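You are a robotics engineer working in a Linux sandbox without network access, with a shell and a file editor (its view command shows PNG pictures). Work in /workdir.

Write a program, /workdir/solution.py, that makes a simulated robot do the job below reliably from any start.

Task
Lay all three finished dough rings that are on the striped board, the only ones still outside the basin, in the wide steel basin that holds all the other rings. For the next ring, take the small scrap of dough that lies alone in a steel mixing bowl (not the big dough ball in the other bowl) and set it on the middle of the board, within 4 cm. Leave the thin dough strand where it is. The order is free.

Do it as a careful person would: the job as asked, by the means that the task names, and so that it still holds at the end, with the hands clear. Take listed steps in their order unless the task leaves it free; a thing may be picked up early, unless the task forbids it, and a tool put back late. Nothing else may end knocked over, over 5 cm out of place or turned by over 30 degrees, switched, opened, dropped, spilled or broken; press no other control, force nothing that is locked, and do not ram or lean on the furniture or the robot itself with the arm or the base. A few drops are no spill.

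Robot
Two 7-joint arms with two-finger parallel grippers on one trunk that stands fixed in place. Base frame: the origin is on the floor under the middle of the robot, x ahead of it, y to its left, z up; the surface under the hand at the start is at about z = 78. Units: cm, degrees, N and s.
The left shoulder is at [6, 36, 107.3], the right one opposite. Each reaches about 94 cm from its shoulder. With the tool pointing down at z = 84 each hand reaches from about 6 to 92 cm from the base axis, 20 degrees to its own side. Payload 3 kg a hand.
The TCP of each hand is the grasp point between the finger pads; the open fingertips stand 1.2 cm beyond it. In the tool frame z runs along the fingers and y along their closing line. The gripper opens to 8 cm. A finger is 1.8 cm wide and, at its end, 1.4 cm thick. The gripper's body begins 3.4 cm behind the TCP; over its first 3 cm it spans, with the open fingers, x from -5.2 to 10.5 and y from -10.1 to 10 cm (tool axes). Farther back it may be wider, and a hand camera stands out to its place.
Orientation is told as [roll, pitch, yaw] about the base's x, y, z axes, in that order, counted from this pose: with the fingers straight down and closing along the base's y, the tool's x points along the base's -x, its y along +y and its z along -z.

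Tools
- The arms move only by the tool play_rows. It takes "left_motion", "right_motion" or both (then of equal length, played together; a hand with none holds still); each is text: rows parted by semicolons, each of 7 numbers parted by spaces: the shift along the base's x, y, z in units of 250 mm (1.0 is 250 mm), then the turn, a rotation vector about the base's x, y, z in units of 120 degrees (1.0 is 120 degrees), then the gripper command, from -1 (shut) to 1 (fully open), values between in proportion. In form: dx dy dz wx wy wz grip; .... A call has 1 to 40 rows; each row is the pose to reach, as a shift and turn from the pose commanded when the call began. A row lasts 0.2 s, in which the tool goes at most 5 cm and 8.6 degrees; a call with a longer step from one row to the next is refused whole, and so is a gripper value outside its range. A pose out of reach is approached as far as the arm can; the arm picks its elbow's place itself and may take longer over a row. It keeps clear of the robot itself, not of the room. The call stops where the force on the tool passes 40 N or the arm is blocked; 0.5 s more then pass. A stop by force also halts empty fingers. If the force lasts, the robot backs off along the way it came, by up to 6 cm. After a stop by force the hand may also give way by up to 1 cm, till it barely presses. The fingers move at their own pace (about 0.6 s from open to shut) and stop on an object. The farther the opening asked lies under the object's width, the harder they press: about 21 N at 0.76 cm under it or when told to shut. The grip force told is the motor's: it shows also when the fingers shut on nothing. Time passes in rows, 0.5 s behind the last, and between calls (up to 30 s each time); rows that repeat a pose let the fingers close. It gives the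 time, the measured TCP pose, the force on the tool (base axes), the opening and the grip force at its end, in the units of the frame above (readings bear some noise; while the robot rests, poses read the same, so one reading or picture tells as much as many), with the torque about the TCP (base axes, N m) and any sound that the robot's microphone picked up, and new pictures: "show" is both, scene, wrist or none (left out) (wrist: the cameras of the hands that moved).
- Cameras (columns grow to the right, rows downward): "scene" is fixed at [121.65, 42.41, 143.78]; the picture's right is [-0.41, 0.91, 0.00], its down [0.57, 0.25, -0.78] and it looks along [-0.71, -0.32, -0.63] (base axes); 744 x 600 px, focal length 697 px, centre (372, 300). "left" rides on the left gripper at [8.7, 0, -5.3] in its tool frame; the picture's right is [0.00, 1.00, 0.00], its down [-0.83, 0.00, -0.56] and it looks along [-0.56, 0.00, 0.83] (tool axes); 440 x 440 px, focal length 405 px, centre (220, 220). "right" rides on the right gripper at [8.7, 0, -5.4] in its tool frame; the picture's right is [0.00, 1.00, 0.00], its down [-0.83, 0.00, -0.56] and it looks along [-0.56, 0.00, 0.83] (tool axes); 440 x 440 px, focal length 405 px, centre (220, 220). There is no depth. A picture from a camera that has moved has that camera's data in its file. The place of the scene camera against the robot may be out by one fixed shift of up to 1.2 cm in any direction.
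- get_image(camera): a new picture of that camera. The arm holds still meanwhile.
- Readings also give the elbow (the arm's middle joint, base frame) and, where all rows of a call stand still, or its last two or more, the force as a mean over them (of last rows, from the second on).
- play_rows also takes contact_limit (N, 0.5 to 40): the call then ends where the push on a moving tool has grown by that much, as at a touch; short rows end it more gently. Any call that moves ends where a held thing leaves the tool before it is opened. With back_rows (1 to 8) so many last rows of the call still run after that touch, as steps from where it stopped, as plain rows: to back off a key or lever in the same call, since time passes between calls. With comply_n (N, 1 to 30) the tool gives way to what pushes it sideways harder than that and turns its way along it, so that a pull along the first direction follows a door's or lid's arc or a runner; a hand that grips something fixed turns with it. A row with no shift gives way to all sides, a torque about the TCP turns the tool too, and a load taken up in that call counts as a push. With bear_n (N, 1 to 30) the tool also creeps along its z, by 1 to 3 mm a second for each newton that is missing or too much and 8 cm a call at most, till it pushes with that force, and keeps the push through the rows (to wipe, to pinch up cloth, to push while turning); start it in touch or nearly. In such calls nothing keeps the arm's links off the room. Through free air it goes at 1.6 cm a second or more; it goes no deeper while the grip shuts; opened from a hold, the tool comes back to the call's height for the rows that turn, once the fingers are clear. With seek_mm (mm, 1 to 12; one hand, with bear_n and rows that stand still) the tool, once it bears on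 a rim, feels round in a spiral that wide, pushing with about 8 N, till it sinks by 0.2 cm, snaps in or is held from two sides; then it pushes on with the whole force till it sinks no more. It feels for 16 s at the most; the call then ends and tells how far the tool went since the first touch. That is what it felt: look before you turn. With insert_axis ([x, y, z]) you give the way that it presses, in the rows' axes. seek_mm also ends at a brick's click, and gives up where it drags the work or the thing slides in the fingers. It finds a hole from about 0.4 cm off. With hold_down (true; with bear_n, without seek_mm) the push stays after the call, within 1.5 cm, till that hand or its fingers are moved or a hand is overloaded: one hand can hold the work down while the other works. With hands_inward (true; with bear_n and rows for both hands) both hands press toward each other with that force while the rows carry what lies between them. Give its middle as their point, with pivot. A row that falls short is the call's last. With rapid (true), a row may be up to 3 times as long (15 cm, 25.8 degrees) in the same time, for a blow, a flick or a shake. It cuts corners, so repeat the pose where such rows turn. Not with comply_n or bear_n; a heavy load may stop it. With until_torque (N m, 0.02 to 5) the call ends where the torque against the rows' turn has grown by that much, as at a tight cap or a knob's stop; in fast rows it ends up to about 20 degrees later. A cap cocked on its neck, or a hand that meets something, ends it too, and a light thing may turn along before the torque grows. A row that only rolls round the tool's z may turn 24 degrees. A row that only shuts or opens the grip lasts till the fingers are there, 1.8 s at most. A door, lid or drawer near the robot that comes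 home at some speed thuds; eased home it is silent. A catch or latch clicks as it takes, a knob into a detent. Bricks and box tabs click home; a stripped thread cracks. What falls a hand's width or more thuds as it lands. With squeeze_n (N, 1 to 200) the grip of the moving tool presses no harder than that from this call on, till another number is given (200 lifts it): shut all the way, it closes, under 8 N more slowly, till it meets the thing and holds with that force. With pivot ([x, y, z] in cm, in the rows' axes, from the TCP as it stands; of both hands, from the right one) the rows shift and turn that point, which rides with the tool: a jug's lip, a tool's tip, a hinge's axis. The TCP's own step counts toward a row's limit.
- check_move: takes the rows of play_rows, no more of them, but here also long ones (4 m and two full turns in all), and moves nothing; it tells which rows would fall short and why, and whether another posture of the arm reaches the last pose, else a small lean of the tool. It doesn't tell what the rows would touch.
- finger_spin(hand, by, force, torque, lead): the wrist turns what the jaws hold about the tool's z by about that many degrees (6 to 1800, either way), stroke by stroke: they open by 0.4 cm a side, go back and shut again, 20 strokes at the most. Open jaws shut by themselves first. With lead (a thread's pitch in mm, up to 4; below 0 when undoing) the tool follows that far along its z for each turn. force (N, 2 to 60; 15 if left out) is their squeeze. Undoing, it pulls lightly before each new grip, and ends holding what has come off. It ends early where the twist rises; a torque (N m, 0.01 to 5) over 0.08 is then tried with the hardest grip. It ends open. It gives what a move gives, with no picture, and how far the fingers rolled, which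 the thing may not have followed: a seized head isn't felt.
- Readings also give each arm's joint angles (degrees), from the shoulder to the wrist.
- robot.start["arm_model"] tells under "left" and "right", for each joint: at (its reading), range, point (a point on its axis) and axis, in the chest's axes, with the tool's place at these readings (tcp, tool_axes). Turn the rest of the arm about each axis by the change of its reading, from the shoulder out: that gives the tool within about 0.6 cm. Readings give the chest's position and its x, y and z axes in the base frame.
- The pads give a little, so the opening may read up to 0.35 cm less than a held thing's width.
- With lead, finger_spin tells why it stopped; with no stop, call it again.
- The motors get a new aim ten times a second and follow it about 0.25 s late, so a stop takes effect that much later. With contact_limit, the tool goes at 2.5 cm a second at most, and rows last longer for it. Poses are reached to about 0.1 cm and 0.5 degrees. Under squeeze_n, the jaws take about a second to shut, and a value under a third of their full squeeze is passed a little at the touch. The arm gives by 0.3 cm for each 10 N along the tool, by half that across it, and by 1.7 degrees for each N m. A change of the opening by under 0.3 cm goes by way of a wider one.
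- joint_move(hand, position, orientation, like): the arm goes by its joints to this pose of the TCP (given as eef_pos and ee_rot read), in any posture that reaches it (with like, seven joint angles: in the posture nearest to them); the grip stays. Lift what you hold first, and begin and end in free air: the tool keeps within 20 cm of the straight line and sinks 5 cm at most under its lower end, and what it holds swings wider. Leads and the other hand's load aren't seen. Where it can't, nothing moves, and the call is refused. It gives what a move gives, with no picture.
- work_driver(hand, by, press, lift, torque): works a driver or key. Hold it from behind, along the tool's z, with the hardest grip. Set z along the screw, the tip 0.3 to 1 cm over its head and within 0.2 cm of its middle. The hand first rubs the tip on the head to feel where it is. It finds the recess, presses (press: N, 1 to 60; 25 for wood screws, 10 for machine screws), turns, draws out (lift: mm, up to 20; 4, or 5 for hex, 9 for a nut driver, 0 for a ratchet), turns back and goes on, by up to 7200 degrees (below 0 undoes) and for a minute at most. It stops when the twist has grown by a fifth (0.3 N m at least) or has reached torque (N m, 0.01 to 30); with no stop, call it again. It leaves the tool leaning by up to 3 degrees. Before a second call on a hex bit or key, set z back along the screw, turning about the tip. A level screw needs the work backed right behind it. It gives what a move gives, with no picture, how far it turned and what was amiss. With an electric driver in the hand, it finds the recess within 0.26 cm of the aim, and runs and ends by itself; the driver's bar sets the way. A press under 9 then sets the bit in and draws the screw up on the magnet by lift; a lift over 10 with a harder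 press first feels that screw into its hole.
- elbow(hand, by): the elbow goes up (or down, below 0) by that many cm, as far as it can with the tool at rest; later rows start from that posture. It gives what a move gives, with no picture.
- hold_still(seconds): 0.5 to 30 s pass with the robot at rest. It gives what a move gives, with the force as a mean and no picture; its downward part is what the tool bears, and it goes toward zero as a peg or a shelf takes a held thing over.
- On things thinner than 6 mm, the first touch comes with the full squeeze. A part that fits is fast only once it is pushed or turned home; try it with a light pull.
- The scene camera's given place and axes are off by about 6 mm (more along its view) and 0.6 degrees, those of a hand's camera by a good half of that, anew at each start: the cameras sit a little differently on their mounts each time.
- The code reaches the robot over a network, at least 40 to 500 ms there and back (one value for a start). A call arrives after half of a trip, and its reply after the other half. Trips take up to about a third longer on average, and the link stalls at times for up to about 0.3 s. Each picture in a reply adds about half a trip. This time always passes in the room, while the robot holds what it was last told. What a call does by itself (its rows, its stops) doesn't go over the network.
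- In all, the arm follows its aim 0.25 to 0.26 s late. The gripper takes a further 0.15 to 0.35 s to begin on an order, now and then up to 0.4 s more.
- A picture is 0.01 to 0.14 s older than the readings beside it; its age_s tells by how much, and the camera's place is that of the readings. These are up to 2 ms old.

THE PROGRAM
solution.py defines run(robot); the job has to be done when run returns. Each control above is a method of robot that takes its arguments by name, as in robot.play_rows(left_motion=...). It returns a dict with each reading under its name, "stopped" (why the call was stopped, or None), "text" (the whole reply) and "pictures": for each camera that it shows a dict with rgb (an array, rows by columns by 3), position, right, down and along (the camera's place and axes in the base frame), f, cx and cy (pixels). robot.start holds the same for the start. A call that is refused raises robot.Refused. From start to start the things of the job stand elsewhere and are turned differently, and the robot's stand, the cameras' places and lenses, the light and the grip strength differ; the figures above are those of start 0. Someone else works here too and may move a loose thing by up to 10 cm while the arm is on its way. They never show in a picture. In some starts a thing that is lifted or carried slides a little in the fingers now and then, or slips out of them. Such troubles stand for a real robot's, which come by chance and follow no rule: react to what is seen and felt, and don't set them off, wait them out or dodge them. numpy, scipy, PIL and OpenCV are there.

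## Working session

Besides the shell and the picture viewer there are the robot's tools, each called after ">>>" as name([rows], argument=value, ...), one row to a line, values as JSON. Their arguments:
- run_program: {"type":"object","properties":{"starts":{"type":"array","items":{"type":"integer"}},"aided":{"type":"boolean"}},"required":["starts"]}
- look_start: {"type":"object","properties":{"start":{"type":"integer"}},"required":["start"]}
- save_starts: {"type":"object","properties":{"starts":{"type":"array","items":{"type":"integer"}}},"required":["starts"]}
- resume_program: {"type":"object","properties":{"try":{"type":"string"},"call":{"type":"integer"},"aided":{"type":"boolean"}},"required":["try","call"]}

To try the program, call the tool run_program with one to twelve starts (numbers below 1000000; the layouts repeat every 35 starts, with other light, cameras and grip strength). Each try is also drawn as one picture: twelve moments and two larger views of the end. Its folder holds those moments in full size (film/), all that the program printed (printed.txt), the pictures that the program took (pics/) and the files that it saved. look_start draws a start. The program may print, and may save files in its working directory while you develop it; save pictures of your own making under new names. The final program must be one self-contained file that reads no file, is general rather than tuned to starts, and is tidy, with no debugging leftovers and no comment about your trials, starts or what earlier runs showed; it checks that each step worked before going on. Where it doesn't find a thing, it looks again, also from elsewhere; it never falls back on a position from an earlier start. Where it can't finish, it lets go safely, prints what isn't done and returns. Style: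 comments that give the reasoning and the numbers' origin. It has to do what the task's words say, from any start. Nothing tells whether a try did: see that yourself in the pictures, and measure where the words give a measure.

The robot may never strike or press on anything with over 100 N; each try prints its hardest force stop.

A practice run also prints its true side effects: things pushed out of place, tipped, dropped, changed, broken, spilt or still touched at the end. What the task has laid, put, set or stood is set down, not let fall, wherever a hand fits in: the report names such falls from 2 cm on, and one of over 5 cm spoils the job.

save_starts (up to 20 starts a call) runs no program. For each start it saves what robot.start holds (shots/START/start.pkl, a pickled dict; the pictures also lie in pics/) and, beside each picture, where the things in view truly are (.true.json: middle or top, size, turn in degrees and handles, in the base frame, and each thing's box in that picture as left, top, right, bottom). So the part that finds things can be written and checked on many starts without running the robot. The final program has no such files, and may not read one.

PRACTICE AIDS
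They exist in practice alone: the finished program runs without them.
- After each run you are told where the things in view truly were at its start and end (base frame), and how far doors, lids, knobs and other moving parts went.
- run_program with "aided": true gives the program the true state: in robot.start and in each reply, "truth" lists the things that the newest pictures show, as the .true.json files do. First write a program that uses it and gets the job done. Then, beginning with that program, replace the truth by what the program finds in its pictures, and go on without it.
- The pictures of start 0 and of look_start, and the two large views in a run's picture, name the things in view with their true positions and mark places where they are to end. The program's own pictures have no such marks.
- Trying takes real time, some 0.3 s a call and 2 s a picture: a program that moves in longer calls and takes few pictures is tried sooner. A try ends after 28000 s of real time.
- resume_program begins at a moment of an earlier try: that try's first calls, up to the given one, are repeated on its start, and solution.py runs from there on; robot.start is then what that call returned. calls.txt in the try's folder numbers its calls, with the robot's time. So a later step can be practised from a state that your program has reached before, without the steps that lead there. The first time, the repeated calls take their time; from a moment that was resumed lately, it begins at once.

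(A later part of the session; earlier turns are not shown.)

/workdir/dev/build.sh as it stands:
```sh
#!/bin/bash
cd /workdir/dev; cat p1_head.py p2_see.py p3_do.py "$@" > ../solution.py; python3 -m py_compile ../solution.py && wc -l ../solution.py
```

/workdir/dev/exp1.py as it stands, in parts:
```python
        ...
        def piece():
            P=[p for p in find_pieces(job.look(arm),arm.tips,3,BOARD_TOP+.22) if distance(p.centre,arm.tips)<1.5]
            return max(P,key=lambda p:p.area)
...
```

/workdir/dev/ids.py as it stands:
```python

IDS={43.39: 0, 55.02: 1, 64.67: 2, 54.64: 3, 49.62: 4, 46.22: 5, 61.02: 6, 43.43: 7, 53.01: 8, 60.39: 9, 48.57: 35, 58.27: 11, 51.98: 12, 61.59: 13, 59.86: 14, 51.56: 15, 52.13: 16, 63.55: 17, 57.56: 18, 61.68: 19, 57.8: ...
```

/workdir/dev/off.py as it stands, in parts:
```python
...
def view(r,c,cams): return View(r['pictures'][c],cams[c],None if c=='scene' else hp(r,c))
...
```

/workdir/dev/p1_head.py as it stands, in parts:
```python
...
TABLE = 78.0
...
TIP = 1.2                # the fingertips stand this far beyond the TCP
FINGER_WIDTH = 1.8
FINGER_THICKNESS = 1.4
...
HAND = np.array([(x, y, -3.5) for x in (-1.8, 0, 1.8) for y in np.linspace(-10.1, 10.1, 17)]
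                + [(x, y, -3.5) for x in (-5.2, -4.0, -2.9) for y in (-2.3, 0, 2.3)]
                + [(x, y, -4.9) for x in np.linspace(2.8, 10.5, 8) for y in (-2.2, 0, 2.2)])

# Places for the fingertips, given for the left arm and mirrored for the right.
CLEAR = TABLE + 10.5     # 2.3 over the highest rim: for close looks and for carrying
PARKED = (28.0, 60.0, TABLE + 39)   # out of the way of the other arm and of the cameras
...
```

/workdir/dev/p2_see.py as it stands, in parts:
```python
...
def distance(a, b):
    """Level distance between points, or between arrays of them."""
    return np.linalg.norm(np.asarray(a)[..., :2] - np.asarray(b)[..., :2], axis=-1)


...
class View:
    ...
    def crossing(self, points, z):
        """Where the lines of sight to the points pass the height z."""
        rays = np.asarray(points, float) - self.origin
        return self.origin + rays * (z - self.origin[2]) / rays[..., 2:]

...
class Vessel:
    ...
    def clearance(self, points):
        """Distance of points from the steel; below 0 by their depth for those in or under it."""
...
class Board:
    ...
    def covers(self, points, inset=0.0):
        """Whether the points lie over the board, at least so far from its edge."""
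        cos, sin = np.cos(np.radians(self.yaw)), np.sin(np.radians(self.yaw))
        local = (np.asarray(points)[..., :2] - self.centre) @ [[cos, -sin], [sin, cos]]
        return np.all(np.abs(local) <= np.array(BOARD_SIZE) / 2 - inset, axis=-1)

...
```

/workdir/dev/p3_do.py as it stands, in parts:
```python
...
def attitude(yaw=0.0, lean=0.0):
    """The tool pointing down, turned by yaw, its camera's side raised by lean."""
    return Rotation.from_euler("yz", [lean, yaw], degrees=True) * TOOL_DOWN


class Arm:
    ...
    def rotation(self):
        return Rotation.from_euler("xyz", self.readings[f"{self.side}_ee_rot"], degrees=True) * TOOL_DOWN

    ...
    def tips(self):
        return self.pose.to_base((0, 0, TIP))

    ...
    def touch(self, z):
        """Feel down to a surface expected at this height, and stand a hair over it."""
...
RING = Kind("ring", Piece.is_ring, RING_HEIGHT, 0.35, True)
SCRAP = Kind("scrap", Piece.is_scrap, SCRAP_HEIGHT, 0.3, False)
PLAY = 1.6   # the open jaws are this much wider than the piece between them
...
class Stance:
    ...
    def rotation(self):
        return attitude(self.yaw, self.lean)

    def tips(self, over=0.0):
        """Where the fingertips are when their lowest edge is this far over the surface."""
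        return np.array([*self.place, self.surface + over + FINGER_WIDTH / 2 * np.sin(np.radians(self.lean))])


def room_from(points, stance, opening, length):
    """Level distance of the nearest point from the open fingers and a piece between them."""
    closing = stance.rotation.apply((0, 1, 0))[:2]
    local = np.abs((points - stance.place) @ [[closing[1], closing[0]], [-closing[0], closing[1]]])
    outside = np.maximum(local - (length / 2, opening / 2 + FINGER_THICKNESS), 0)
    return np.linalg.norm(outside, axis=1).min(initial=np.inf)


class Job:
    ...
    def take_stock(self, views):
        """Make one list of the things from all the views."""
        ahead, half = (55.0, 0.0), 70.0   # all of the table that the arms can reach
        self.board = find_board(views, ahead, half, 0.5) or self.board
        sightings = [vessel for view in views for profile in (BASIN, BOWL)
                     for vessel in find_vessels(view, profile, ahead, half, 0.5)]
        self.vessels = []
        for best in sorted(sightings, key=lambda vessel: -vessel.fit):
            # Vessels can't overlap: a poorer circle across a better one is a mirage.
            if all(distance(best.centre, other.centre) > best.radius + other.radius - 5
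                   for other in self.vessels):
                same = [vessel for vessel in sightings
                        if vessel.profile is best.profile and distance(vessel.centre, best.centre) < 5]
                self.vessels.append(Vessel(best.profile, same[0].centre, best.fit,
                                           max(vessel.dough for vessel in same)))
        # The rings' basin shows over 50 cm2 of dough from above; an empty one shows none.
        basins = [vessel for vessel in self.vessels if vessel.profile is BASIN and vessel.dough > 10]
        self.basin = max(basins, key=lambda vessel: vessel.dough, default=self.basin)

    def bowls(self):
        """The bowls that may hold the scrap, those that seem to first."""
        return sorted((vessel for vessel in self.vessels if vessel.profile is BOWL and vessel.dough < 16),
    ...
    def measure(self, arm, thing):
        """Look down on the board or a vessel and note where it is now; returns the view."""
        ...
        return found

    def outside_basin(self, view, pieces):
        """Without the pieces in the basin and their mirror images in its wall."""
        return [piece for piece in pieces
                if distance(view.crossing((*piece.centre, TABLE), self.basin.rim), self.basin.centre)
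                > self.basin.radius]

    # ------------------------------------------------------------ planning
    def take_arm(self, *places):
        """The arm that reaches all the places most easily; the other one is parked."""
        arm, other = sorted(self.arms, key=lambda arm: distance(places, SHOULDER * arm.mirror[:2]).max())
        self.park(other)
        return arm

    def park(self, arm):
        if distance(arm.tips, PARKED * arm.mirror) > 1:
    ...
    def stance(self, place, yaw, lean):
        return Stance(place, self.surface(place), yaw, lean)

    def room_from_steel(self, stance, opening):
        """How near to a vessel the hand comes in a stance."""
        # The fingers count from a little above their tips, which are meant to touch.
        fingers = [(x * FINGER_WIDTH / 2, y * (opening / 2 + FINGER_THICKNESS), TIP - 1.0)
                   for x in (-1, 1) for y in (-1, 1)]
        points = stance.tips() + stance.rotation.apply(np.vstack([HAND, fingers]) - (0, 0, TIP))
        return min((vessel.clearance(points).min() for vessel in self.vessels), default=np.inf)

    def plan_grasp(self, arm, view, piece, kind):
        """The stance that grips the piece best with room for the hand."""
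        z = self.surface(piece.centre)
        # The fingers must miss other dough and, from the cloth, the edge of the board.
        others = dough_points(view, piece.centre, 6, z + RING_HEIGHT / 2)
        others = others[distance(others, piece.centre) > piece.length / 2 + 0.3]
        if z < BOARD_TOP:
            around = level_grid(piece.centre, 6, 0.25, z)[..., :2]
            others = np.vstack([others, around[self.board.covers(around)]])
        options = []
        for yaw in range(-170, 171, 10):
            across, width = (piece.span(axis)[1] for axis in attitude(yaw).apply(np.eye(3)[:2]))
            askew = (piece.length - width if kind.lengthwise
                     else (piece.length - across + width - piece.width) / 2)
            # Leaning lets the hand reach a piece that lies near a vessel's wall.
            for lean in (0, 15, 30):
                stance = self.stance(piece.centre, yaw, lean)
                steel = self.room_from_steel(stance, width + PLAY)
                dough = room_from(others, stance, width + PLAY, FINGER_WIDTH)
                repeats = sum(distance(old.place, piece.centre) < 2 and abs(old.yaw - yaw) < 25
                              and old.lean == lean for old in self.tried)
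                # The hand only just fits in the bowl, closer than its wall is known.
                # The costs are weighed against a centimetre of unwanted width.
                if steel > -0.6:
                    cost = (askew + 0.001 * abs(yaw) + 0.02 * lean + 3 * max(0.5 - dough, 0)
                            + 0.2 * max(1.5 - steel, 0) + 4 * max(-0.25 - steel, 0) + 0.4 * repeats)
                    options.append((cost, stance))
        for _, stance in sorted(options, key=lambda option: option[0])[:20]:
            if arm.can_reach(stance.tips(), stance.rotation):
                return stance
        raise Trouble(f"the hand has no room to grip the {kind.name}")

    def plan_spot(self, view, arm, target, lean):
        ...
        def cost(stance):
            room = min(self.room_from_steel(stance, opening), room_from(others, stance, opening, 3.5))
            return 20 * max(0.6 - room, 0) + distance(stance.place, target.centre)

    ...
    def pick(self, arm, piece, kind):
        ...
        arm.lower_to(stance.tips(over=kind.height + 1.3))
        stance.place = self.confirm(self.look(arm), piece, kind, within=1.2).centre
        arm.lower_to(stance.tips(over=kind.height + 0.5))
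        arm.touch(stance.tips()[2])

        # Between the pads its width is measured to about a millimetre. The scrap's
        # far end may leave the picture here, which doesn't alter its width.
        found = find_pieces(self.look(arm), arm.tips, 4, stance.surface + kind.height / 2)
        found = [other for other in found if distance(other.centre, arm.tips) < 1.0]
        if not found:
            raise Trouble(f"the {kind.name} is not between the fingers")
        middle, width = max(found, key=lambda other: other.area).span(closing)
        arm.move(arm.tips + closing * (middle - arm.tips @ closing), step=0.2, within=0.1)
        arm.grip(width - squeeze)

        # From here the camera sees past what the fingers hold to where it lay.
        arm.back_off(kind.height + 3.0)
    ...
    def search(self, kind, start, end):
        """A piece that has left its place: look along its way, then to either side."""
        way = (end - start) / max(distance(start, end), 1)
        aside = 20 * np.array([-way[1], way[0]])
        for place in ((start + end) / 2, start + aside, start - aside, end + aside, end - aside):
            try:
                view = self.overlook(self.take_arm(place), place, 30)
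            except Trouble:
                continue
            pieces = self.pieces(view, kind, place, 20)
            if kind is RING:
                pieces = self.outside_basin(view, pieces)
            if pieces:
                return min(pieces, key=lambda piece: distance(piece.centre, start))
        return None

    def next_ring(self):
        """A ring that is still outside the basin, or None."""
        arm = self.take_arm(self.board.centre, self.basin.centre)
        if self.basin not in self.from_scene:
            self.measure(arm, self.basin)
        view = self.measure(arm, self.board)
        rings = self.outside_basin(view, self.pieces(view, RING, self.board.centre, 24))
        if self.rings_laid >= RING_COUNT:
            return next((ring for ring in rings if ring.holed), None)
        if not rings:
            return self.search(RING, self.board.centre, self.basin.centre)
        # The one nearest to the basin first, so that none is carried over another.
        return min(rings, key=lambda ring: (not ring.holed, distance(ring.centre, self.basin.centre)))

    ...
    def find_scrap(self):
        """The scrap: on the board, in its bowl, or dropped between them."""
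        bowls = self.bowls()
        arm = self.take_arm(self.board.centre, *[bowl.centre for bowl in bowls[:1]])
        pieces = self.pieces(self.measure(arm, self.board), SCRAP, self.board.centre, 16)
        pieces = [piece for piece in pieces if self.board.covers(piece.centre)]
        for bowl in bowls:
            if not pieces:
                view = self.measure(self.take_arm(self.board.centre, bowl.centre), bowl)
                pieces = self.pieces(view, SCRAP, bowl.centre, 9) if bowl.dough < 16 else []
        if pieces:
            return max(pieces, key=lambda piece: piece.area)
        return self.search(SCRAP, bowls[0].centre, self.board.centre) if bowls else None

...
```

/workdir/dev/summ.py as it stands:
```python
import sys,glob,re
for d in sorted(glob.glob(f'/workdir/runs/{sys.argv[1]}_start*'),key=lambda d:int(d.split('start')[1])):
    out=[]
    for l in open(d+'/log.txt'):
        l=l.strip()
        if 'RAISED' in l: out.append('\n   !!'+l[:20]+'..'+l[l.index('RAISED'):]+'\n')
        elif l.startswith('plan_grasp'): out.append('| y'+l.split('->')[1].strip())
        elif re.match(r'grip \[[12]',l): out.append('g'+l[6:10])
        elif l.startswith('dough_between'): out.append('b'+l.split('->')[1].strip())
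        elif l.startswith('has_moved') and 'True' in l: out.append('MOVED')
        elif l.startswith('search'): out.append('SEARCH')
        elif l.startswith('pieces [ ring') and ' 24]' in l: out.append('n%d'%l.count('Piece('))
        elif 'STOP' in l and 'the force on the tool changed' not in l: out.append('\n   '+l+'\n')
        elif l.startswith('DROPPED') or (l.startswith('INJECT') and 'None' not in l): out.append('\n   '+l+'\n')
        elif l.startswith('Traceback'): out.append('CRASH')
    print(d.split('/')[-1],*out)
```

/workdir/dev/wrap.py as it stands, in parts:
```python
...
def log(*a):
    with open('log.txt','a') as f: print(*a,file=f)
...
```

```bash
cd /workdir; python3 dev/summ.py 015 | cut -c1-200 | grep -v "^ *$" | grep -v INJECT | head -60; grep -n -E "pieces \[ scrap|search|STOCK" runs/015_start1/log.txt | cut -c1-200 | sed -n 4,22p
```

```text
015_start1 n3 
 | ySt([48.93 16.95] y-30 l0) g2.23 b0.42 g2.23 
   DROPPED at [56.2   5.98] [('dough ring', [51.8, 0.8, 78.3])]
 b0.00 
   !!let_go [right St([ 6..RAISED Trouble('the ring slipped out on the way')
 n3 | ySt([51.63  0.71] y120 l30) g1.69 b0.00 
   !!pick [right Piece([5..RAISED Trouble('the ring did not come up with the hand')
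 n3 
 | ySt([51.46  0.64] y150 l30) 
   !!pick [right Piece([5..RAISED Trouble('the ring is not where it was seen')
 n3 | ySt([51.46  0.61] y120 l30) g1.67 b0.00 
   !!pick [right Piece([5..RAISED Trouble('the ring did not come up with the hand')
 n3 | ySt([51.46  0.63] y150 l30) 
   !!pick [right Piece([5..RAISED Trouble('the ring is not where it was seen')
 n3 | ySt([51.46  0.66] y120 l30) g1.67 b0.00 
   !!pick [right Piece([5..RAISED Trouble('the ring did not come up with the hand')
 n3 | ySt([51.36  0.57] y150 l30) 
   !!pick [right Piece([5..RAISED Trouble('the ring is not where it was seen')
 n3 | ySt([51.31  0.56] y140 l15) 
   !!pick [right Piece([5..RAISED Trouble('the ring is not where it was seen')
 n3 | ySt([51.35  0.58] y120 l30) g1.42 b0.57 b0.56 n2 | ySt([41.93 13.96] y30 l0) g2.14 b0.63 b0.54 n1 | ySt([37.94 18.94] y40 l0) g2.15 b0.57 b0.52 n0 
 | ySt([71.31 28.07] y-80 l0) g2.19 b0.98 g2.19 
   DROPPED at [55.43 24.99] [('dough scrap', [61.1, 26.1, 78.8])]
 b0.00 
   !!let_go [left St([43...RAISED Trouble('the scrap slipped out on the way')
 SEARCH 
   !!pick [right Piece([8..RAISED Trouble('the right hand could not get to its place')
   !!find_scrap [] RAISED..RAISED Trouble('the right hand could not get to its place')
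 SEARCH SEARCH SEARCH SEARCH SEARCH
015_start2 n3 
 | ySt([48.95  7.04] y-40 l0) g2.21 b0.53 g2.21 
   DROPPED at [ 62.72 -13.71] [('dough ring', [63.3, -13.1, 78.6]), ('dough ring', [68.8, -10.9, 78.6]), ('dough ring', [67.7, -8.6, 78.6])]
 b0.00 
   !!let_go [right St([ 6..RAISED Trouble('the ring slipped out on the way')
 n2 
   !!pick [right Piece([4..RAISED Trouble('the ring is not where it was seen')
 n2 
 | ySt([37.97  9.03] y40 l0) g2.05 b0.65 b0.61 n1 
   !!pick [right Piece([4..RAISED Trouble('the ring is not where it was seen')
 n1 | ySt([41.94  4.04] y40 l0) g2.12 b0.56 b0.58 n0 SEARCH 
 | ySt([71.36 18.04] y-70 l0) g2.25 b0.98 MOVED b0.95
015_start4 n3 
 | ySt([48.9  22.03] y-30 l0) g2.18 b0.55 MOVED b0.57 n2 
   !!pick [right Piece([4..RAISED Trouble('the ring is not where it was seen')
 n2 | ySt([41.91 19.06] y40 l0) g2.13 b0.57 b0.53 n1 | ySt([37.91 24.02] y40 l0) g2.15 b0.56 b0.51 n0 
   !!pick [left Piece([66..RAISED Trouble('the scrap is not where it was seen')
 | ySt([71.37 33.09] y-70 l0) g2.27 b0.95 MOVED b0.95
015_start6 n3 
   !!pick [right Piece([5..RAISED Trouble('the ring is not where it was seen')
 n3 
 | ySt([48.91  7.01] y-30 l0) g2.18 b0.00 
   !!pick [right Piece([4..RAISED Trouble('the ring did not come up with the hand')
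 n3 
 | ySt([48.95  7.04] y60 l0) g2.63 b0.53 g2.63 
   DROPPED at [53.87 -0.44] [('dough ring', [50.0, 2.4, 79.9])]
 b0.00 
   !!let_go [right St([ 6..RAISED Trouble('the ring slipped out on the way')
 n3 | ySt([49.88  2.37] y60 l0) g2.35 b0.47 b0.50 n2 | ySt([41.91  4.02] y40 l0) g2.13 b0.63 b0.55 n1 | ySt([37.95  9.01] y50 l0) g2.14 b0.00 
   !!pick [right Piece([3..RAISED Trouble('the ring did not come up with the hand')
 n1 | ySt([37.92  9.07] y-40 l0) g2.48 b0.49 b0.50 n0 
496:  pieces [ scrap [43.5  22.88] 16] -> []
502:  pieces [ scrap [70.88 27.88] 9] -> [Piece([71.39 28.  ] w2.60 l3.61 a6.5 h0 c0)]
507:  pieces [ scrap [71.39 28.  ] 6] -> [Piece([71.31 28.07] w2.55 l3.73 a6.6 h0 c0)]
515:  pieces [ scrap [71.31 28.07] 6] -> [Piece([71.23 27.79] w2.45 l4.35 a7.5 h0 c0)]
562:  pieces [ scrap [43.5  22.75] 16] -> []
568:  pieces [ scrap [70.88 27.88] 9] -> []
571:  pieces [ scrap [57.19 25.31] 20] -> []
574:  pieces [ scrap [74.56  8.22] 20] -> [Piece([84.25 -9.49] w2.85 l3.95 a5.6 h0 c0)]
575:  search [scrap [70.88 27.88] [43.5  22.75]] -> Piece([84.25 -9.49] w2.85 l3.95 a5.6 h0 c0)
606:STOCK Board([44.   22.25] 93 f1.59) [V(b[71. 28.] f0.81 d0) V(B[ 68.5 -12.5] f0.80 d189) V(b[55.5 52. ] f0.75 d84) V(B[ 52. -50.] f0.66 d0)] [(array([0.03, 0.01]), array([0., 0., 0.])), (array([-0
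613:  pieces [ scrap [43.5  22.88] 16] -> []
619:  pieces [ scrap [70.88 27.88] 9] -> []
622:  pieces [ scrap [57.19 25.38] 20] -> []
625:  pieces [ scrap [74.47  8.2 ] 20] -> []
628:  pieces [ scrap [67.28 47.55] 20] -> []
631:  pieces [ scrap [47.09  3.2 ] 20] -> []
634:  pieces [ scrap [39.91 42.55] 20] -> []
635:  search [scrap [70.88 27.88] [43.5  22.88]] -> None
643:  pieces [ scrap [43.62 22.75] 16] -> []
```

```bash
cd /workdir; python3 - <<'E'
import re,glob,cv2,numpy as np
d='runs/015_start1'
fs=sorted(f for f in glob.glob(d+'/pics/*.png') if 'scene' not in f and '/000_' not in f)
k=-1; ks=[]
for l in open(d+'/log.txt'):
    if re.match(r'\d+ image (left|right)',l): k+=1
    if 'RAISED' in l and 'pick' in l: ks.append(k)
sel=[ks[0]-3,ks[0]-2,ks[0]-1,ks[0],ks[1],ks[6]]
ims=[cv2.imread(fs[j]) for j in sel]
cv2.imwrite('dev/t.png',np.vstack([np.hstack(ims[:3]),np.hstack(ims[3:])])); print([fs[j][-13:] for j in sel])
E
```

```text
['059_right.png', '066_right.png', '072_right.png', '076_right.png', '090_right.png', '207_right.png']
```

View /workdir/dev/t.png

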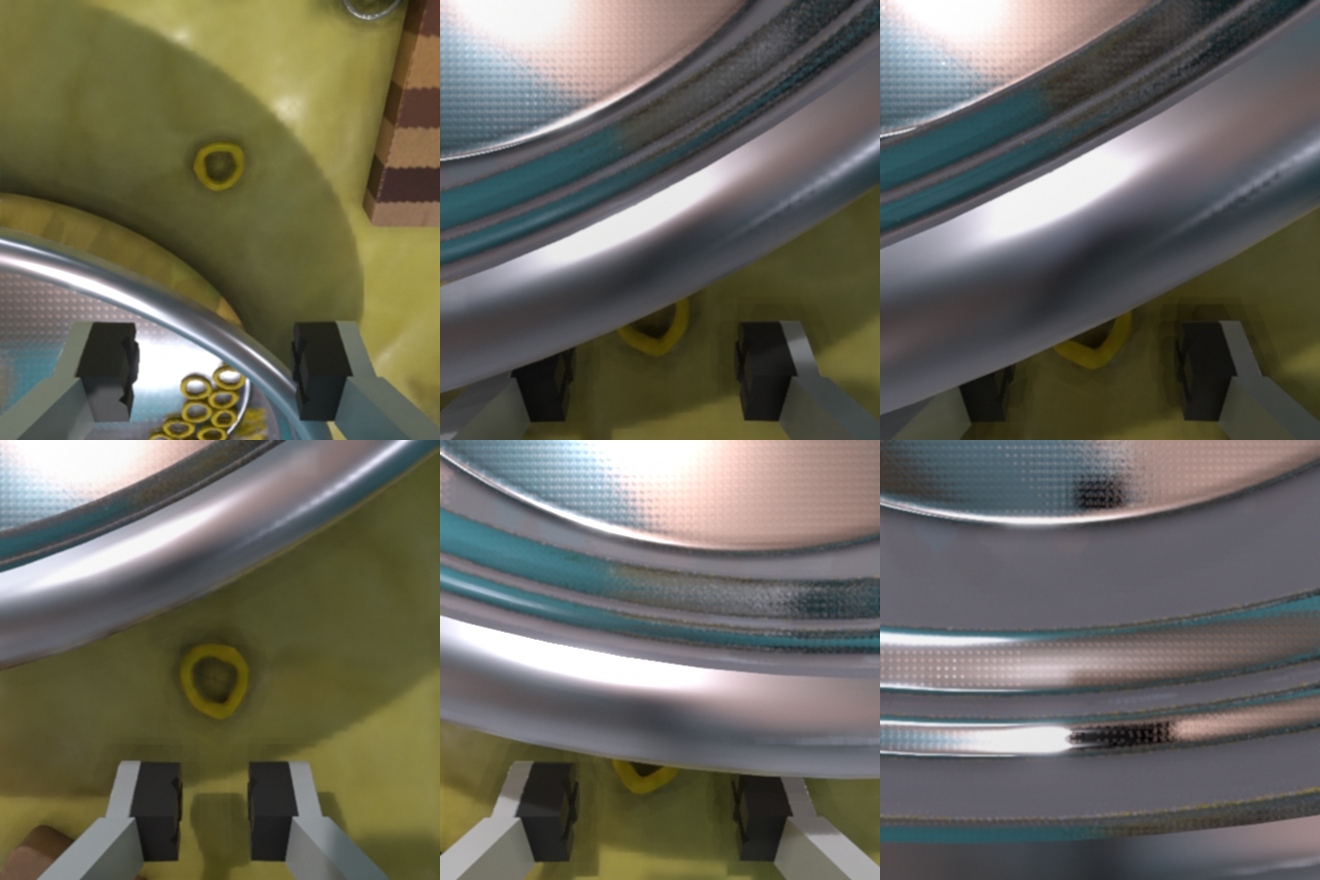

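```bash
cd /workdir/dev; python3 - <<'E'
s=open('p1_head.py').read()
s=s.replace('''
# Places for the fingertips''','''SIGHT = np.linspace((8.7, 0, -5.3), (3.0, 0, -0.5), 8)   # from the camera towards the fingertips

# Places for the fingertips''')
open('p1_head.py','w').write(s)
s=open('p3_do.py').read()
def rep(a,b):
    global s
    assert s.count(a)==1,(s.count(a),a)
    s=s.replace(a,b)
rep('''        return np.array([*self.place, self.surface + over + FINGER_WIDTH / 2 * np.sin(np.radians(self.lean))])
''','''        # Of leaning fingertips only the low side gets down to a ring, so that side is aimed.
        aside = attitude(self.yaw).apply((0.5 if self.lean else 0, 0, 0))
        raised = FINGER_WIDTH / 2 * np.sin(np.radians(self.lean))
        return np.array([*self.place, self.surface + raised + over]) + aside
''')
rep('''def room_from(points, stance''','''def hand_points(opening):
    """The points of a hand that must keep off the vessels, in the tool's axes."""
    # The fingers count from a little above their tips, which are meant to touch.
    fingers = [(x * FINGER_WIDTH / 2, y * (opening / 2 + FINGER_THICKNESS), TIP - 1.0)
               for x in (-1, 1) for y in (-1, 1)]
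    return np.vstack([HAND, fingers])


def room_from(points, stance''')
a=s.index('    def room_from_steel(self'); b=s.index('    def plan_grasp(')
s=s[:a]+'''    def room_from_steel(self, stance, tool_points):
        """How near to a vessel these points of the tool come in a stance."""
        points = stance.tips() + stance.rotation.apply(tool_points - (0, 0, TIP))
        return min((vessel.clearance(points).min() for vessel in self.vessels), default=np.inf)

'''+s[b:]
rep('''                steel = self.room_from_steel(stance, width + PLAY)
''','''                steel = self.room_from_steel(stance, hand_points(width + PLAY))
                hidden = max(-self.room_from_steel(stance, SIGHT), 0)
''')
rep('''                    cost = (askew + 0.001 * abs(yaw) + 0.02 * lean + 3 * max(0.5 - dough, 0)
                            + 0.2 * max(1.5 - steel, 0) + 4 * max(-0.25 - steel, 0) + 0.4 * repeats)
''','''                    cost = (askew + 0.001 * abs(yaw) + 0.02 * lean + 0.4 * repeats + hidden
                            + 3 * max(0.5 - dough, 0) + 0.2 * max(1.5 - steel, 0) + 4 * max(-0.25 - steel, 0))
''')
rep('''            room = min(self.room_from_steel(stance, opening), room_from(others, stance, opening, 3.5))''',
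'''            room = min(self.room_from_steel(stance, hand_points(opening)),
                       room_from(others, stance, opening, 3.5))''')
rep('''if distance(other.centre, arm.tips) < 1.0]''','''if distance(other.centre, stance.place) < 1.0]''')
a=s.index('    def outside_basin(self'); b=s.index('    # ------------------------------------------------------------ planning')
s=s[:a]+'''    def loose_pieces(self, view, kind, around, half):
        """The pieces on the board or the cloth: not those in a vessel, nor their mirror images."""
        return [piece for piece in self.pieces(view, kind, around, half)
                if all(distance(view.crossing((*piece.centre, TABLE), vessel.rim), vessel.centre) > vessel.radius
                       for vessel in self.vessels)]

'''+s[b:]
rep('''            pieces = self.pieces(view, kind, place, 20)
            if kind is RING:
                pieces = self.outside_basin(view, pieces)
''','''            pieces = self.loose_pieces(view, kind, place, 20)
''')
rep('''self.outside_basin(view, self.pieces(view, RING, self.board.centre, 24))''','''self.loose_pieces(view, RING, self.board.centre, 24)''')
rep('''        pieces = self.pieces(self.measure(arm, self.board), SCRAP, self.board.centre, 16)
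        pieces = [piece for piece in pieces if self.board.covers(piece.centre)]
''','''        pieces = self.loose_pieces(self.measure(arm, self.board), SCRAP, self.board.centre, 16)
        pieces = [piece for piece in pieces if self.board.covers(piece.centre)]
''')
rep('''        self.basin = max(basins, key=lambda vessel: vessel.dough, default=self.basin)
''','''        self.basin = max(basins, key=lambda vessel: vessel.dough, default=self.basin)
        if self.basin and not basins:
            self.vessels.append(self.basin)
''')
open('p3_do.py','w').write(s)
E
cat > plans.py <<'E'
PLANS={1:{('ring',1):('drop',.37),('scrap',1):('put',0,(-3,-2.5),2.5)},
 3:{('ring',1):('put',0,(6.5,-9)),('scrap',1):('put',0,(0,-4),2.5)},
 4:{('ring',1):('drop',.33),('scrap',1):('put',0,(4,0),2.5)}}
E
./build.sh wrap.py ids.py plans.py inject.py
```

```text
1034 ../solution.py
```

>>> run_program(starts=[1,3,4], aided=true)

```text
start 1: the program ran to its end; ended at 947 s after 466 calls; force stops 0; side effects: none; picture: runs/016_start1/film.png
truly, at the start (base frame, cm): dough scrap middle [71.2, 28.1, 79.2]; striped board top [44.0, 23.0, 79.6], turned 90.0 degrees; dough ring middle [42.0, 14.0, 79.8]; basin top [68.7, -12.5, 78.4], turned 90.0 degrees; dough ring middle [49.0, 17.0, 79.8]; dough ring middle [38.0, 19.0, 79.8]; steel mixing bowl middle [71.0, 28.0, 82.1], turned 90.0 degrees; steel mixing bowl middle [56.0, 52.5, 82.1], turned 90.0 degrees; dough strand middle [38.9, 32.0, 79.8]; striped board middle [44.0, 22.7, 78.8], turned 90.0 degrees; dough ball middle [56.5, 52.0, 80.5]; wide steel basin middle [68.7, -12.5, 82.0], turned 90.0 degrees; dough ring middle [66.7, -21.4, 78.6]; dough ring middle [66.1, -23.8, 78.6]; hanging ring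 middle [44.3, 6.5, 78.5], turned to -0.4 degrees (shut -1.0, open 100.0); dough ring middle [66.6, -26.3, 78.6]
truly, at the end (base frame, cm): dough scrap middle [43.3, 22.9, 80.4]; striped board top [44.0, 23.0, 79.6], turned 90.0 degrees; dough ring middle [68.6, -13.0, 78.6]; basin top [68.7, -12.8, 78.4], turned 90.0 degrees; dough ring middle [60.3, 11.8, 78.3]; dough ring middle [64.6, -13.0, 78.6]
truly, parts that move: hanging ring turns from -1 (shut) to 100 (open) degrees: -0.4 at the start, -0.4 to -0.2 on the way, -0.4 at the end
Not done: the rings: 2 of 3 were set down in the basin; the ring is not where it was seen

start 3: the program ran to its end; ended at 345 s after 193 calls; force stops 0; side effects: none; picture: runs/016_start3/film.png
truly, at the start (base frame, cm): dough scrap middle [71.2, 23.1, 79.2]; striped board top [44.0, 18.0, 79.6], turned 90.0 degrees; dough ring middle [42.0, 9.0, 79.8]; basin top [68.7, -17.5, 78.4], turned 90.0 degrees; dough ring middle [49.0, 12.0, 79.8]; dough ring middle [38.0, 14.0, 79.8]; steel mixing bowl middle [71.0, 23.0, 82.1], turned 90.0 degrees; striped board middle [44.0, 17.7, 78.8], turned 90.0 degrees; dough strand middle [38.9, 27.0, 79.8]; steel mixing bowl middle [56.0, 47.5, 82.1], turned 90.0 degrees; wide steel basin middle [68.7, -17.5, 82.0], turned 90.0 degrees; dough ball middle [56.5, 47.0, 80.5]; dough ring middle [68.8, -5.9, 78.6]; dough ring middle [73.9, -7.4, 78.6]; dough ring middle [71.7, -6.0, 78.6]; dough ring middle [76.0, -8.8, 78.6]
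truly, at the end (base frame, cm): dough scrap middle [43.4, 18.3, 80.4]; striped board top [44.0, 18.0, 79.6], turned 90.0 degrees; dough ring middle [68.6, -17.8, 78.7]; basin top [68.7, -17.5, 78.4], turned 90.0 degrees; dough ring middle [55.4, 2.8, 79.0]; dough ring middle [65.0, -17.7, 78.6]
truly, parts that move: hanging ring turns from -1 (shut) to 100 (open) degrees: -0.4 at the start, -0.4 to -0.2 on the way, -0.4 at the end
Not done: the rings: 2 of 3 were set down in the basin; no other is to be seen outside it

start 4: the program ran to its end; ended at 462 s after 252 calls; force stops 0; side effects: none; picture: runs/016_start4/film.png
truly, at the start (base frame, cm): dough scrap middle [71.2, 33.1, 79.2]; striped board top [44.0, 28.0, 79.6], turned 90.0 degrees; dough ring middle [42.0, 19.0, 79.8]; basin top [68.7, -7.5, 78.4], turned 90.0 degrees; dough ring middle [49.0, 22.0, 79.8]; dough ring middle [38.0, 24.0, 79.8]; dough strand middle [38.9, 37.0, 79.8]; striped board middle [44.0, 27.7, 78.8], turned 90.0 degrees; steel mixing bowl middle [71.0, 33.0, 82.1], turned 90.0 degrees; steel mixing bowl middle [56.0, 57.5, 82.1], turned 90.0 degrees; dough ball middle [56.5, 57.0, 80.5]; hanging ring middle [44.3, 11.5, 78.5], turned to -0.4 degrees (shut -1.0, open 100.0); wide steel basin middle [68.7, -7.5, 82.0], turned 90.0 degrees; dough ring middle [66.7, -16.4, 78.6]; dough ring middle [66.1, -18.8, 78.6]; dough ring middle [67.7, 6.4, 78.6]
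truly, at the end (base frame, cm): dough scrap middle [75.2, 33.1, 79.2]; striped board top [44.0, 28.0, 79.6], turned 90.0 degrees; dough ring middle [68.6, -7.3, 78.6]; basin top [68.7, -7.5, 78.4], turned 90.0 degrees; dough ring middle [65.2, 2.4, 78.6]; dough ring middle [64.4, -7.2, 78.6]
truly, parts that move: hanging ring turns from -1 (shut) to 100 (open) degrees: -0.4 at the start, -0.4 to -0.2 on the way, -0.4 at the end
Not done: the rings: 2 of 3 were set down in the basin; no other is to be seen outside it
Not done: the scrap: the hand has no room to grip the scrap
```

```bash
cd /workdir; python3 dev/summ.py 016 | cut -c1-260 | grep -v "^ *$" | grep -v INJECT | head -60
```

```text
016_start1 n3 
 | ySt([48.82 16.93] y-40 l0) g2.22 b0.44 g2.22 
   DROPPED at [56.1  6. ] [('dough ring', [60.3, 11.8, 78.3])]
 b0.00 
   !!let_go [right St([ 6..RAISED Trouble('the ring slipped out on the way')
 n2 | ySt([41.88 13.97] y40 l0) g2.06 b0.62 b0.55 n1 | ySt([37.85 18.97] y50 l0) g2.14 b0.55 b0.56 n0 SEARCH | ySt([60.02 11.8 ] y90 l15) 
   !!pick [right Piece([6..RAISED Trouble('the right hand met something on its way')
 n0 SEARCH | ySt([59.99 11.78] y-80 l15) 
   !!pick [right Piece([6..RAISED Trouble('the right hand met something on its way')
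 n0 SEARCH | ySt([60.01 11.76] y-80 l15) 
   !!pick [right Piece([6..RAISED Trouble('the right hand met something on its way')
 n0 SEARCH | ySt([60.01 11.76] y70 l15) 
   !!pick [right Piece([6..RAISED Trouble('the ring is not where it was seen')
 n0 SEARCH | ySt([59.99 11.78] y-80 l15) g1.86 b0.00 
   !!pick [right Piece([6..RAISED Trouble('the ring did not come up with the hand')
 n0 SEARCH | ySt([60.   11.78] y-70 l30) 
   !!pick [right Piece([6..RAISED Trouble('the right hand met something on its way')
 n0 SEARCH | ySt([60.   11.76] y-100 l30) 
   !!pick [right Piece([6..RAISED Trouble('the right hand met something on its way')
 n0 SEARCH | ySt([60.  11.8] y-70 l30) 
   !!pick [right Piece([6..RAISED Trouble('the right hand met something on its way')
 n0 SEARCH | ySt([60.01 11.78] y-100 l30) 
   !!pick [right Piece([6..RAISED Trouble('the right hand met something on its way')
 n0 SEARCH | ySt([60.01 11.77] y70 l15) 
   !!pick [right Piece([5..RAISED Trouble('the ring is not where it was seen')
 | ySt([71.47 28.53] y-70 l0) g2.27 b0.98 | ySt([68.25 25.85] y40 l15) b0.00 
   !!pick [left Piece([68..RAISED Trouble('the scrap did not come up with the hand')
 | ySt([68.32 25.8 ] y40 l30) g2.90 b0.00 
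   !!pick [left Piece([68..RAISED Trouble('the scrap did not come up with the hand')
 | ySt([68.18 25.77] y40 l30) g1.86 b1.00 b0.99
016_start3 n3 
 | ySt([48.96 12.  ] y-30 l0) g2.18 b0.51 n2 | ySt([41.95  8.99] y40 l0) g2.02 b0.61 b0.56 n1 | ySt([37.96 14.  ] y50 l0) g2.13 b0.54 b0.53 n0 SEARCH 
 | ySt([71.31 23.18] y-70 l0) g2.27 b0.97 g2.27 
   DROPPED at [71.35 18.87] [('dough scrap', [71.1, 19.0, 79.2])]
 b0.00 
   !!let_go [left St([43...RAISED Trouble('the scrap slipped out on the way')
 | ySt([71.17 19.04] y90 l30) g2.10 b0.98 b0.93
016_start4 n3 
 | ySt([48.93 22.05] y-30 l0) g2.18 b0.00 
   !!pick [right Piece([4..RAISED Trouble('the ring did not come up with the hand')
 n3 | ySt([49.   22.11] y70 l0) g2.63 b0.41 b0.00 
   !!let_go [right St([68..RAISED Trouble('the ring slipped out on the way')
 n2 | ySt([41.96 19.05] y50 l0) g1.90 b0.67 b0.60 n1 | ySt([37.95 24.04] y50 l0) g2.15 b0.51 b0.56 n0 SEARCH 
 | ySt([71.36 33.09] y-80 l0) g2.20 b0.98 
   !!plan_grasp [left  Pi..RAISED Trouble('the hand has no room to grip the scrap')
   !!pick [left Piece([75..RAISED Trouble('the hand has no room to grip the scrap')
   !!plan_grasp [left  Pi..RAISED Trouble('the hand has no room to grip the scrap')
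   !!pick [left Piece([75..RAISED Trouble('the hand has no room to grip the scrap')
   !!plan_grasp [left  Pi..RAISED Trouble('the hand has no room to grip the scrap')
   !!pick [left Piece([75..RAISED Trouble('the hand has no room to grip the scrap')
   !!plan_grasp [left  Pi..RAISED Trouble('the hand has no room to grip the scrap')
   !!pick [left Piece([75..RAISED Trouble('the hand has no room to grip the scrap')
   !!plan_grasp [left  Pi..RAISED Trouble('the hand has no room to grip the scrap')
   !!pick [left Piece([75..RAISED Trouble('the hand has no room to grip the scrap')
   !!plan_grasp [left  Pi..RAISED Trouble('the hand has no room to grip the scrap')
   !!pick [left Piece([75..RAISED Trouble('the hand has no room to grip the scrap')
   !!plan_grasp [left  Pi..RAISED Trouble('the hand has no room to grip the scrap')
   !!pick [left Piece([75..RAISED Trouble('the hand has no room to grip the scrap')
```

```bash
cd /workdir; python3 - <<'E'
import re,glob,cv2,numpy as np
d='runs/016_start4'
fs=sorted(f for f in glob.glob(d+'/pics/*.png') if 'scene' not in f and '/000_' not in f)
k=-1; ks=[]
L=open(d+'/log.txt').read().split('\n')
for i,l in enumerate(L):
    if re.match(r'\d+ image (left|right)',l): k+=1
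    if 'RAISED' in l: ks.append((k,i))
sel=[ks[0][0]-1,ks[0][0],ks[1][0]-5,ks[1][0]-4,ks[1][0]-3,ks[1][0]-2,ks[1][0]-1,ks[1][0]]
ims=[cv2.resize(cv2.imread(fs[j])[140:440,70:370] if j not in (sel[2],sel[6]) else cv2.imread(fs[j]),(375,375),interpolation=cv2.INTER_CUBIC) for j in sel]
cv2.imwrite('dev/t.png',np.vstack([np.hstack(ims[:4]),np.hstack(ims[4:])])); print([fs[j][-13:] for j in sel])
for l in L[ks[0][1]-8:ks[0][1]]+['']+L[ks[1][1]-28:ks[1][1]]: print(l[:150])
E
```

```text
['035_right.png', '039_right.png', '047_right.png', '054_right.png', '061_right.png', '066_right.png', '071_right.png', '079_right.png']
28 r t 44.1 rows 1 at [48.99, 22.1, 80.91] [0.2, 0.0, -30.0] F [0.0, 0.3, 0.4] op 4.21 0.0 
  touch [79.60] -> None
29 image right
30 r t 46.9 rows 3 at [48.96, 22.08, 80.93] [0.2, 0.0, -30.0] F [0.0, 0.0, -0.1] op 2.21 0.1 
  grip [2.18] -> None
31 r t 49.8 rows 11 at [48.86, 22.01, 84.38] [0.2, 0.0, -30.0] F [-0.7, 0.0, 0.8] op 2.21 0.1 
32 image right
  dough_between_fingers [] -> 0.00

47 r t 78.1 rows 1 at [49.16, 21.99, 80.82] [-0.1, 0.1, 70.2] F [0.5, 0.7, -0.3] op 4.83 0.1 
48 r t 79.0 rows 1 at [49.1, 22.06, 80.85] [-0.1, 0.1, 70.2] F [-0.2, -0.5, 0.3] op 4.83 0.0 
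49 r t 79.8 rows 1 at [49.18, 21.98, 80.93] [-0.1, 0.0, 70.1] F [0.6, 0.7, 0.4] op 4.83 0.1 
  touch [79.60] -> None
50 image right
51 r t 82.4 rows 3 at [49.16, 21.98, 80.91] [-0.1, 0.1, 70.2] F [0.4, 0.4, -0.3] op 2.64 0.0 
  grip [2.63] -> None
52 r t 85.3 rows 11 at [49.21, 21.94, 84.35] [-0.1, 0.1, 70.1] F [1.1, 0.6, 0.7] op 2.64 0.0 
53 image right
  dough_between_fingers [] -> 0.41
  lies_at [ St([49.08 22.  ] y70 l0) ring] -> False
  pick [right Piece([48.83 22.25] w1.89 l3.19 a3.6 h1 c0) ring] -> St([49.08 22.  ] y70 l0)
54 r t 87.3 rows 5 at [49.21, 21.92, 89.69] [-0.1, 0.0, 70.2] F [-0.1, -1.2, -0.4] op 2.64 0.1 
55 r t 90.8 rows 14 at [68.4, -7.34, 89.65] [0.1, -0.4, -0.1] F [0.0, -0.1, -0.2] op 2.64 0.0 
56 image scene
  find_again [] -> V(B[70.   -7.12] f0.58 d86)
  has_moved [V(B[68.5  -7.38] f0.81 d148)] -> False
57 image right
  plan_spot [ right V(B[68.5  -7.38] f0.81 d148) 0] -> St([68.5  -7.38] y0 l0)
58 r t 98.3 rows 14 at [68.48, -7.36, 80.86] [0.1, -0.4, -0.1] F [0.9, -0.1, -0.3] op 2.64 0.1 
59 r t 101.2 rows 16 at [68.54, -7.28, 79.63] [0.0, -0.3, -0.1] F [0.1, 0.2, 0.9] op 2.64 0.1 STOP stopped in row 11 (right hand): the force on the to
60 r t 102.1 rows 1 at [68.55, -7.27, 79.63] [0.1, -0.4, -0.1] F [0.4, -0.1, -0.8] op 2.64 0.0 
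61 r t 103.1 rows 1 at [68.55, -7.27, 79.63] [0.1, -0.4, -0.1] F [-0.6, -0.4, -0.3] op 2.64 0.1 
62 r t 103.9 rows 1 at [68.59, -7.26, 79.75] [0.1, -0.4, -0.1] F [-0.1, -0.1, -0.2] op 2.64 0.0 
  touch [78.40] -> None
  set_down [right St([68.5  -7.38] y0 l0)] -> None
63 image right
  dough_between_fingers [] -> 0.00
```

View /workdir/dev/t.png

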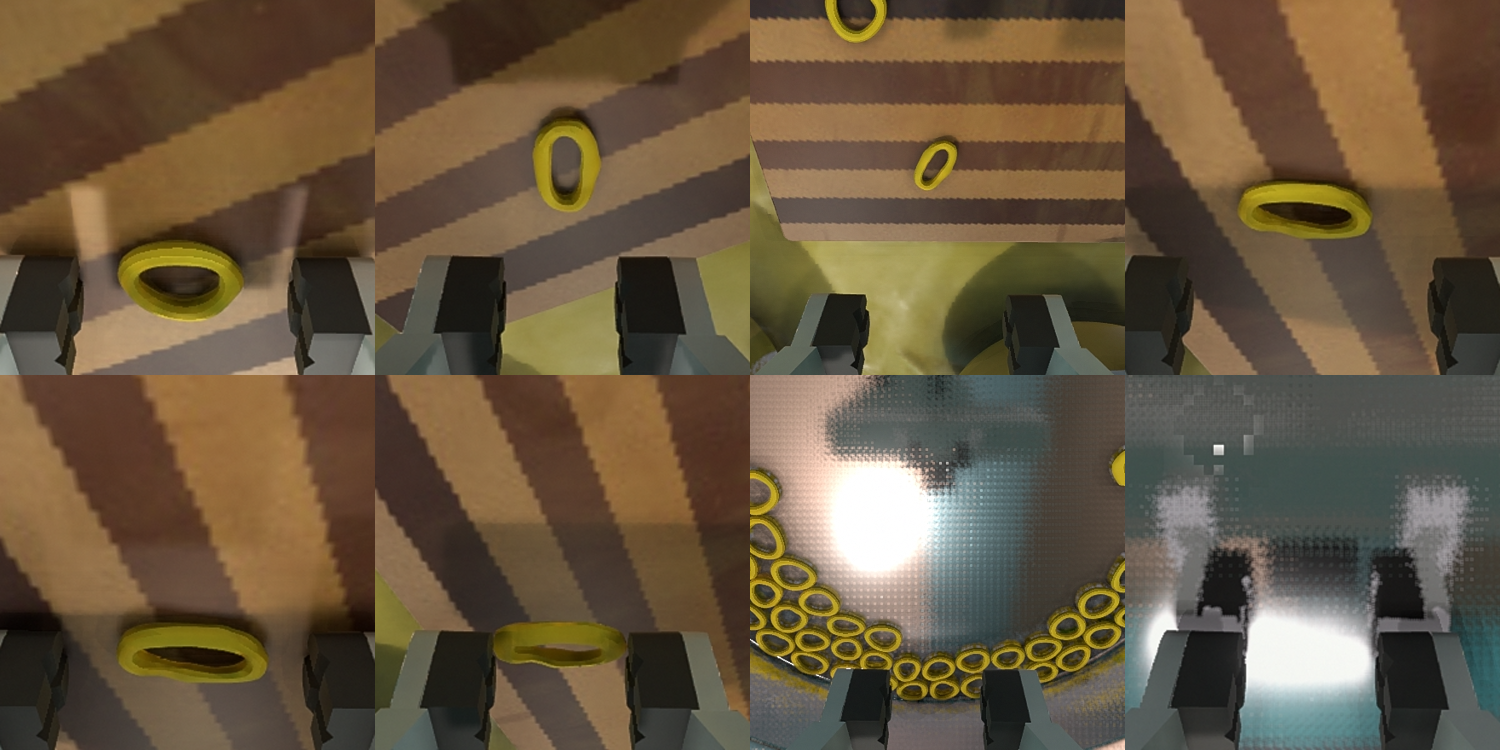

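```bash
cd /workdir; ls runs | tr '\n' ' '; echo; sed -n '/development wrapper/,$p' runs/011_start13/solution.py | tail -n +48 | head -70; for s in 13 15 19 24; do cat runs/011_start$s/printed.txt | head -30 | cut -c1-250; done
```

```text
003_start0 004_start0 005_start1 005_start2 005_start3 005_start4 005_start5 005_start6 005_start7 005_start8 006_start4 006_start5 006_start8 007_start10 007_start3 007_start4 007_start5 007_start8 007_start9 008_start3 009_start11 009_start12 010_start13 010_start14 010_start15 010_start16 010_start17 010_start18 010_start19 010_start20 010_start21 010_start22 010_start23 010_start24 011_start13 011_start15 011_start19 011_start24 012_start1 012_start2 012_start3 012_start4 012_start5 012_start6 013_start1 013_start2 013_start3 013_start4 014_start2 014_start3 014_start5 014_start6 014_start7 014_start8 015_start1 015_start2 015_start4 015_start6 016_start1 016_start3 016_start4 
```

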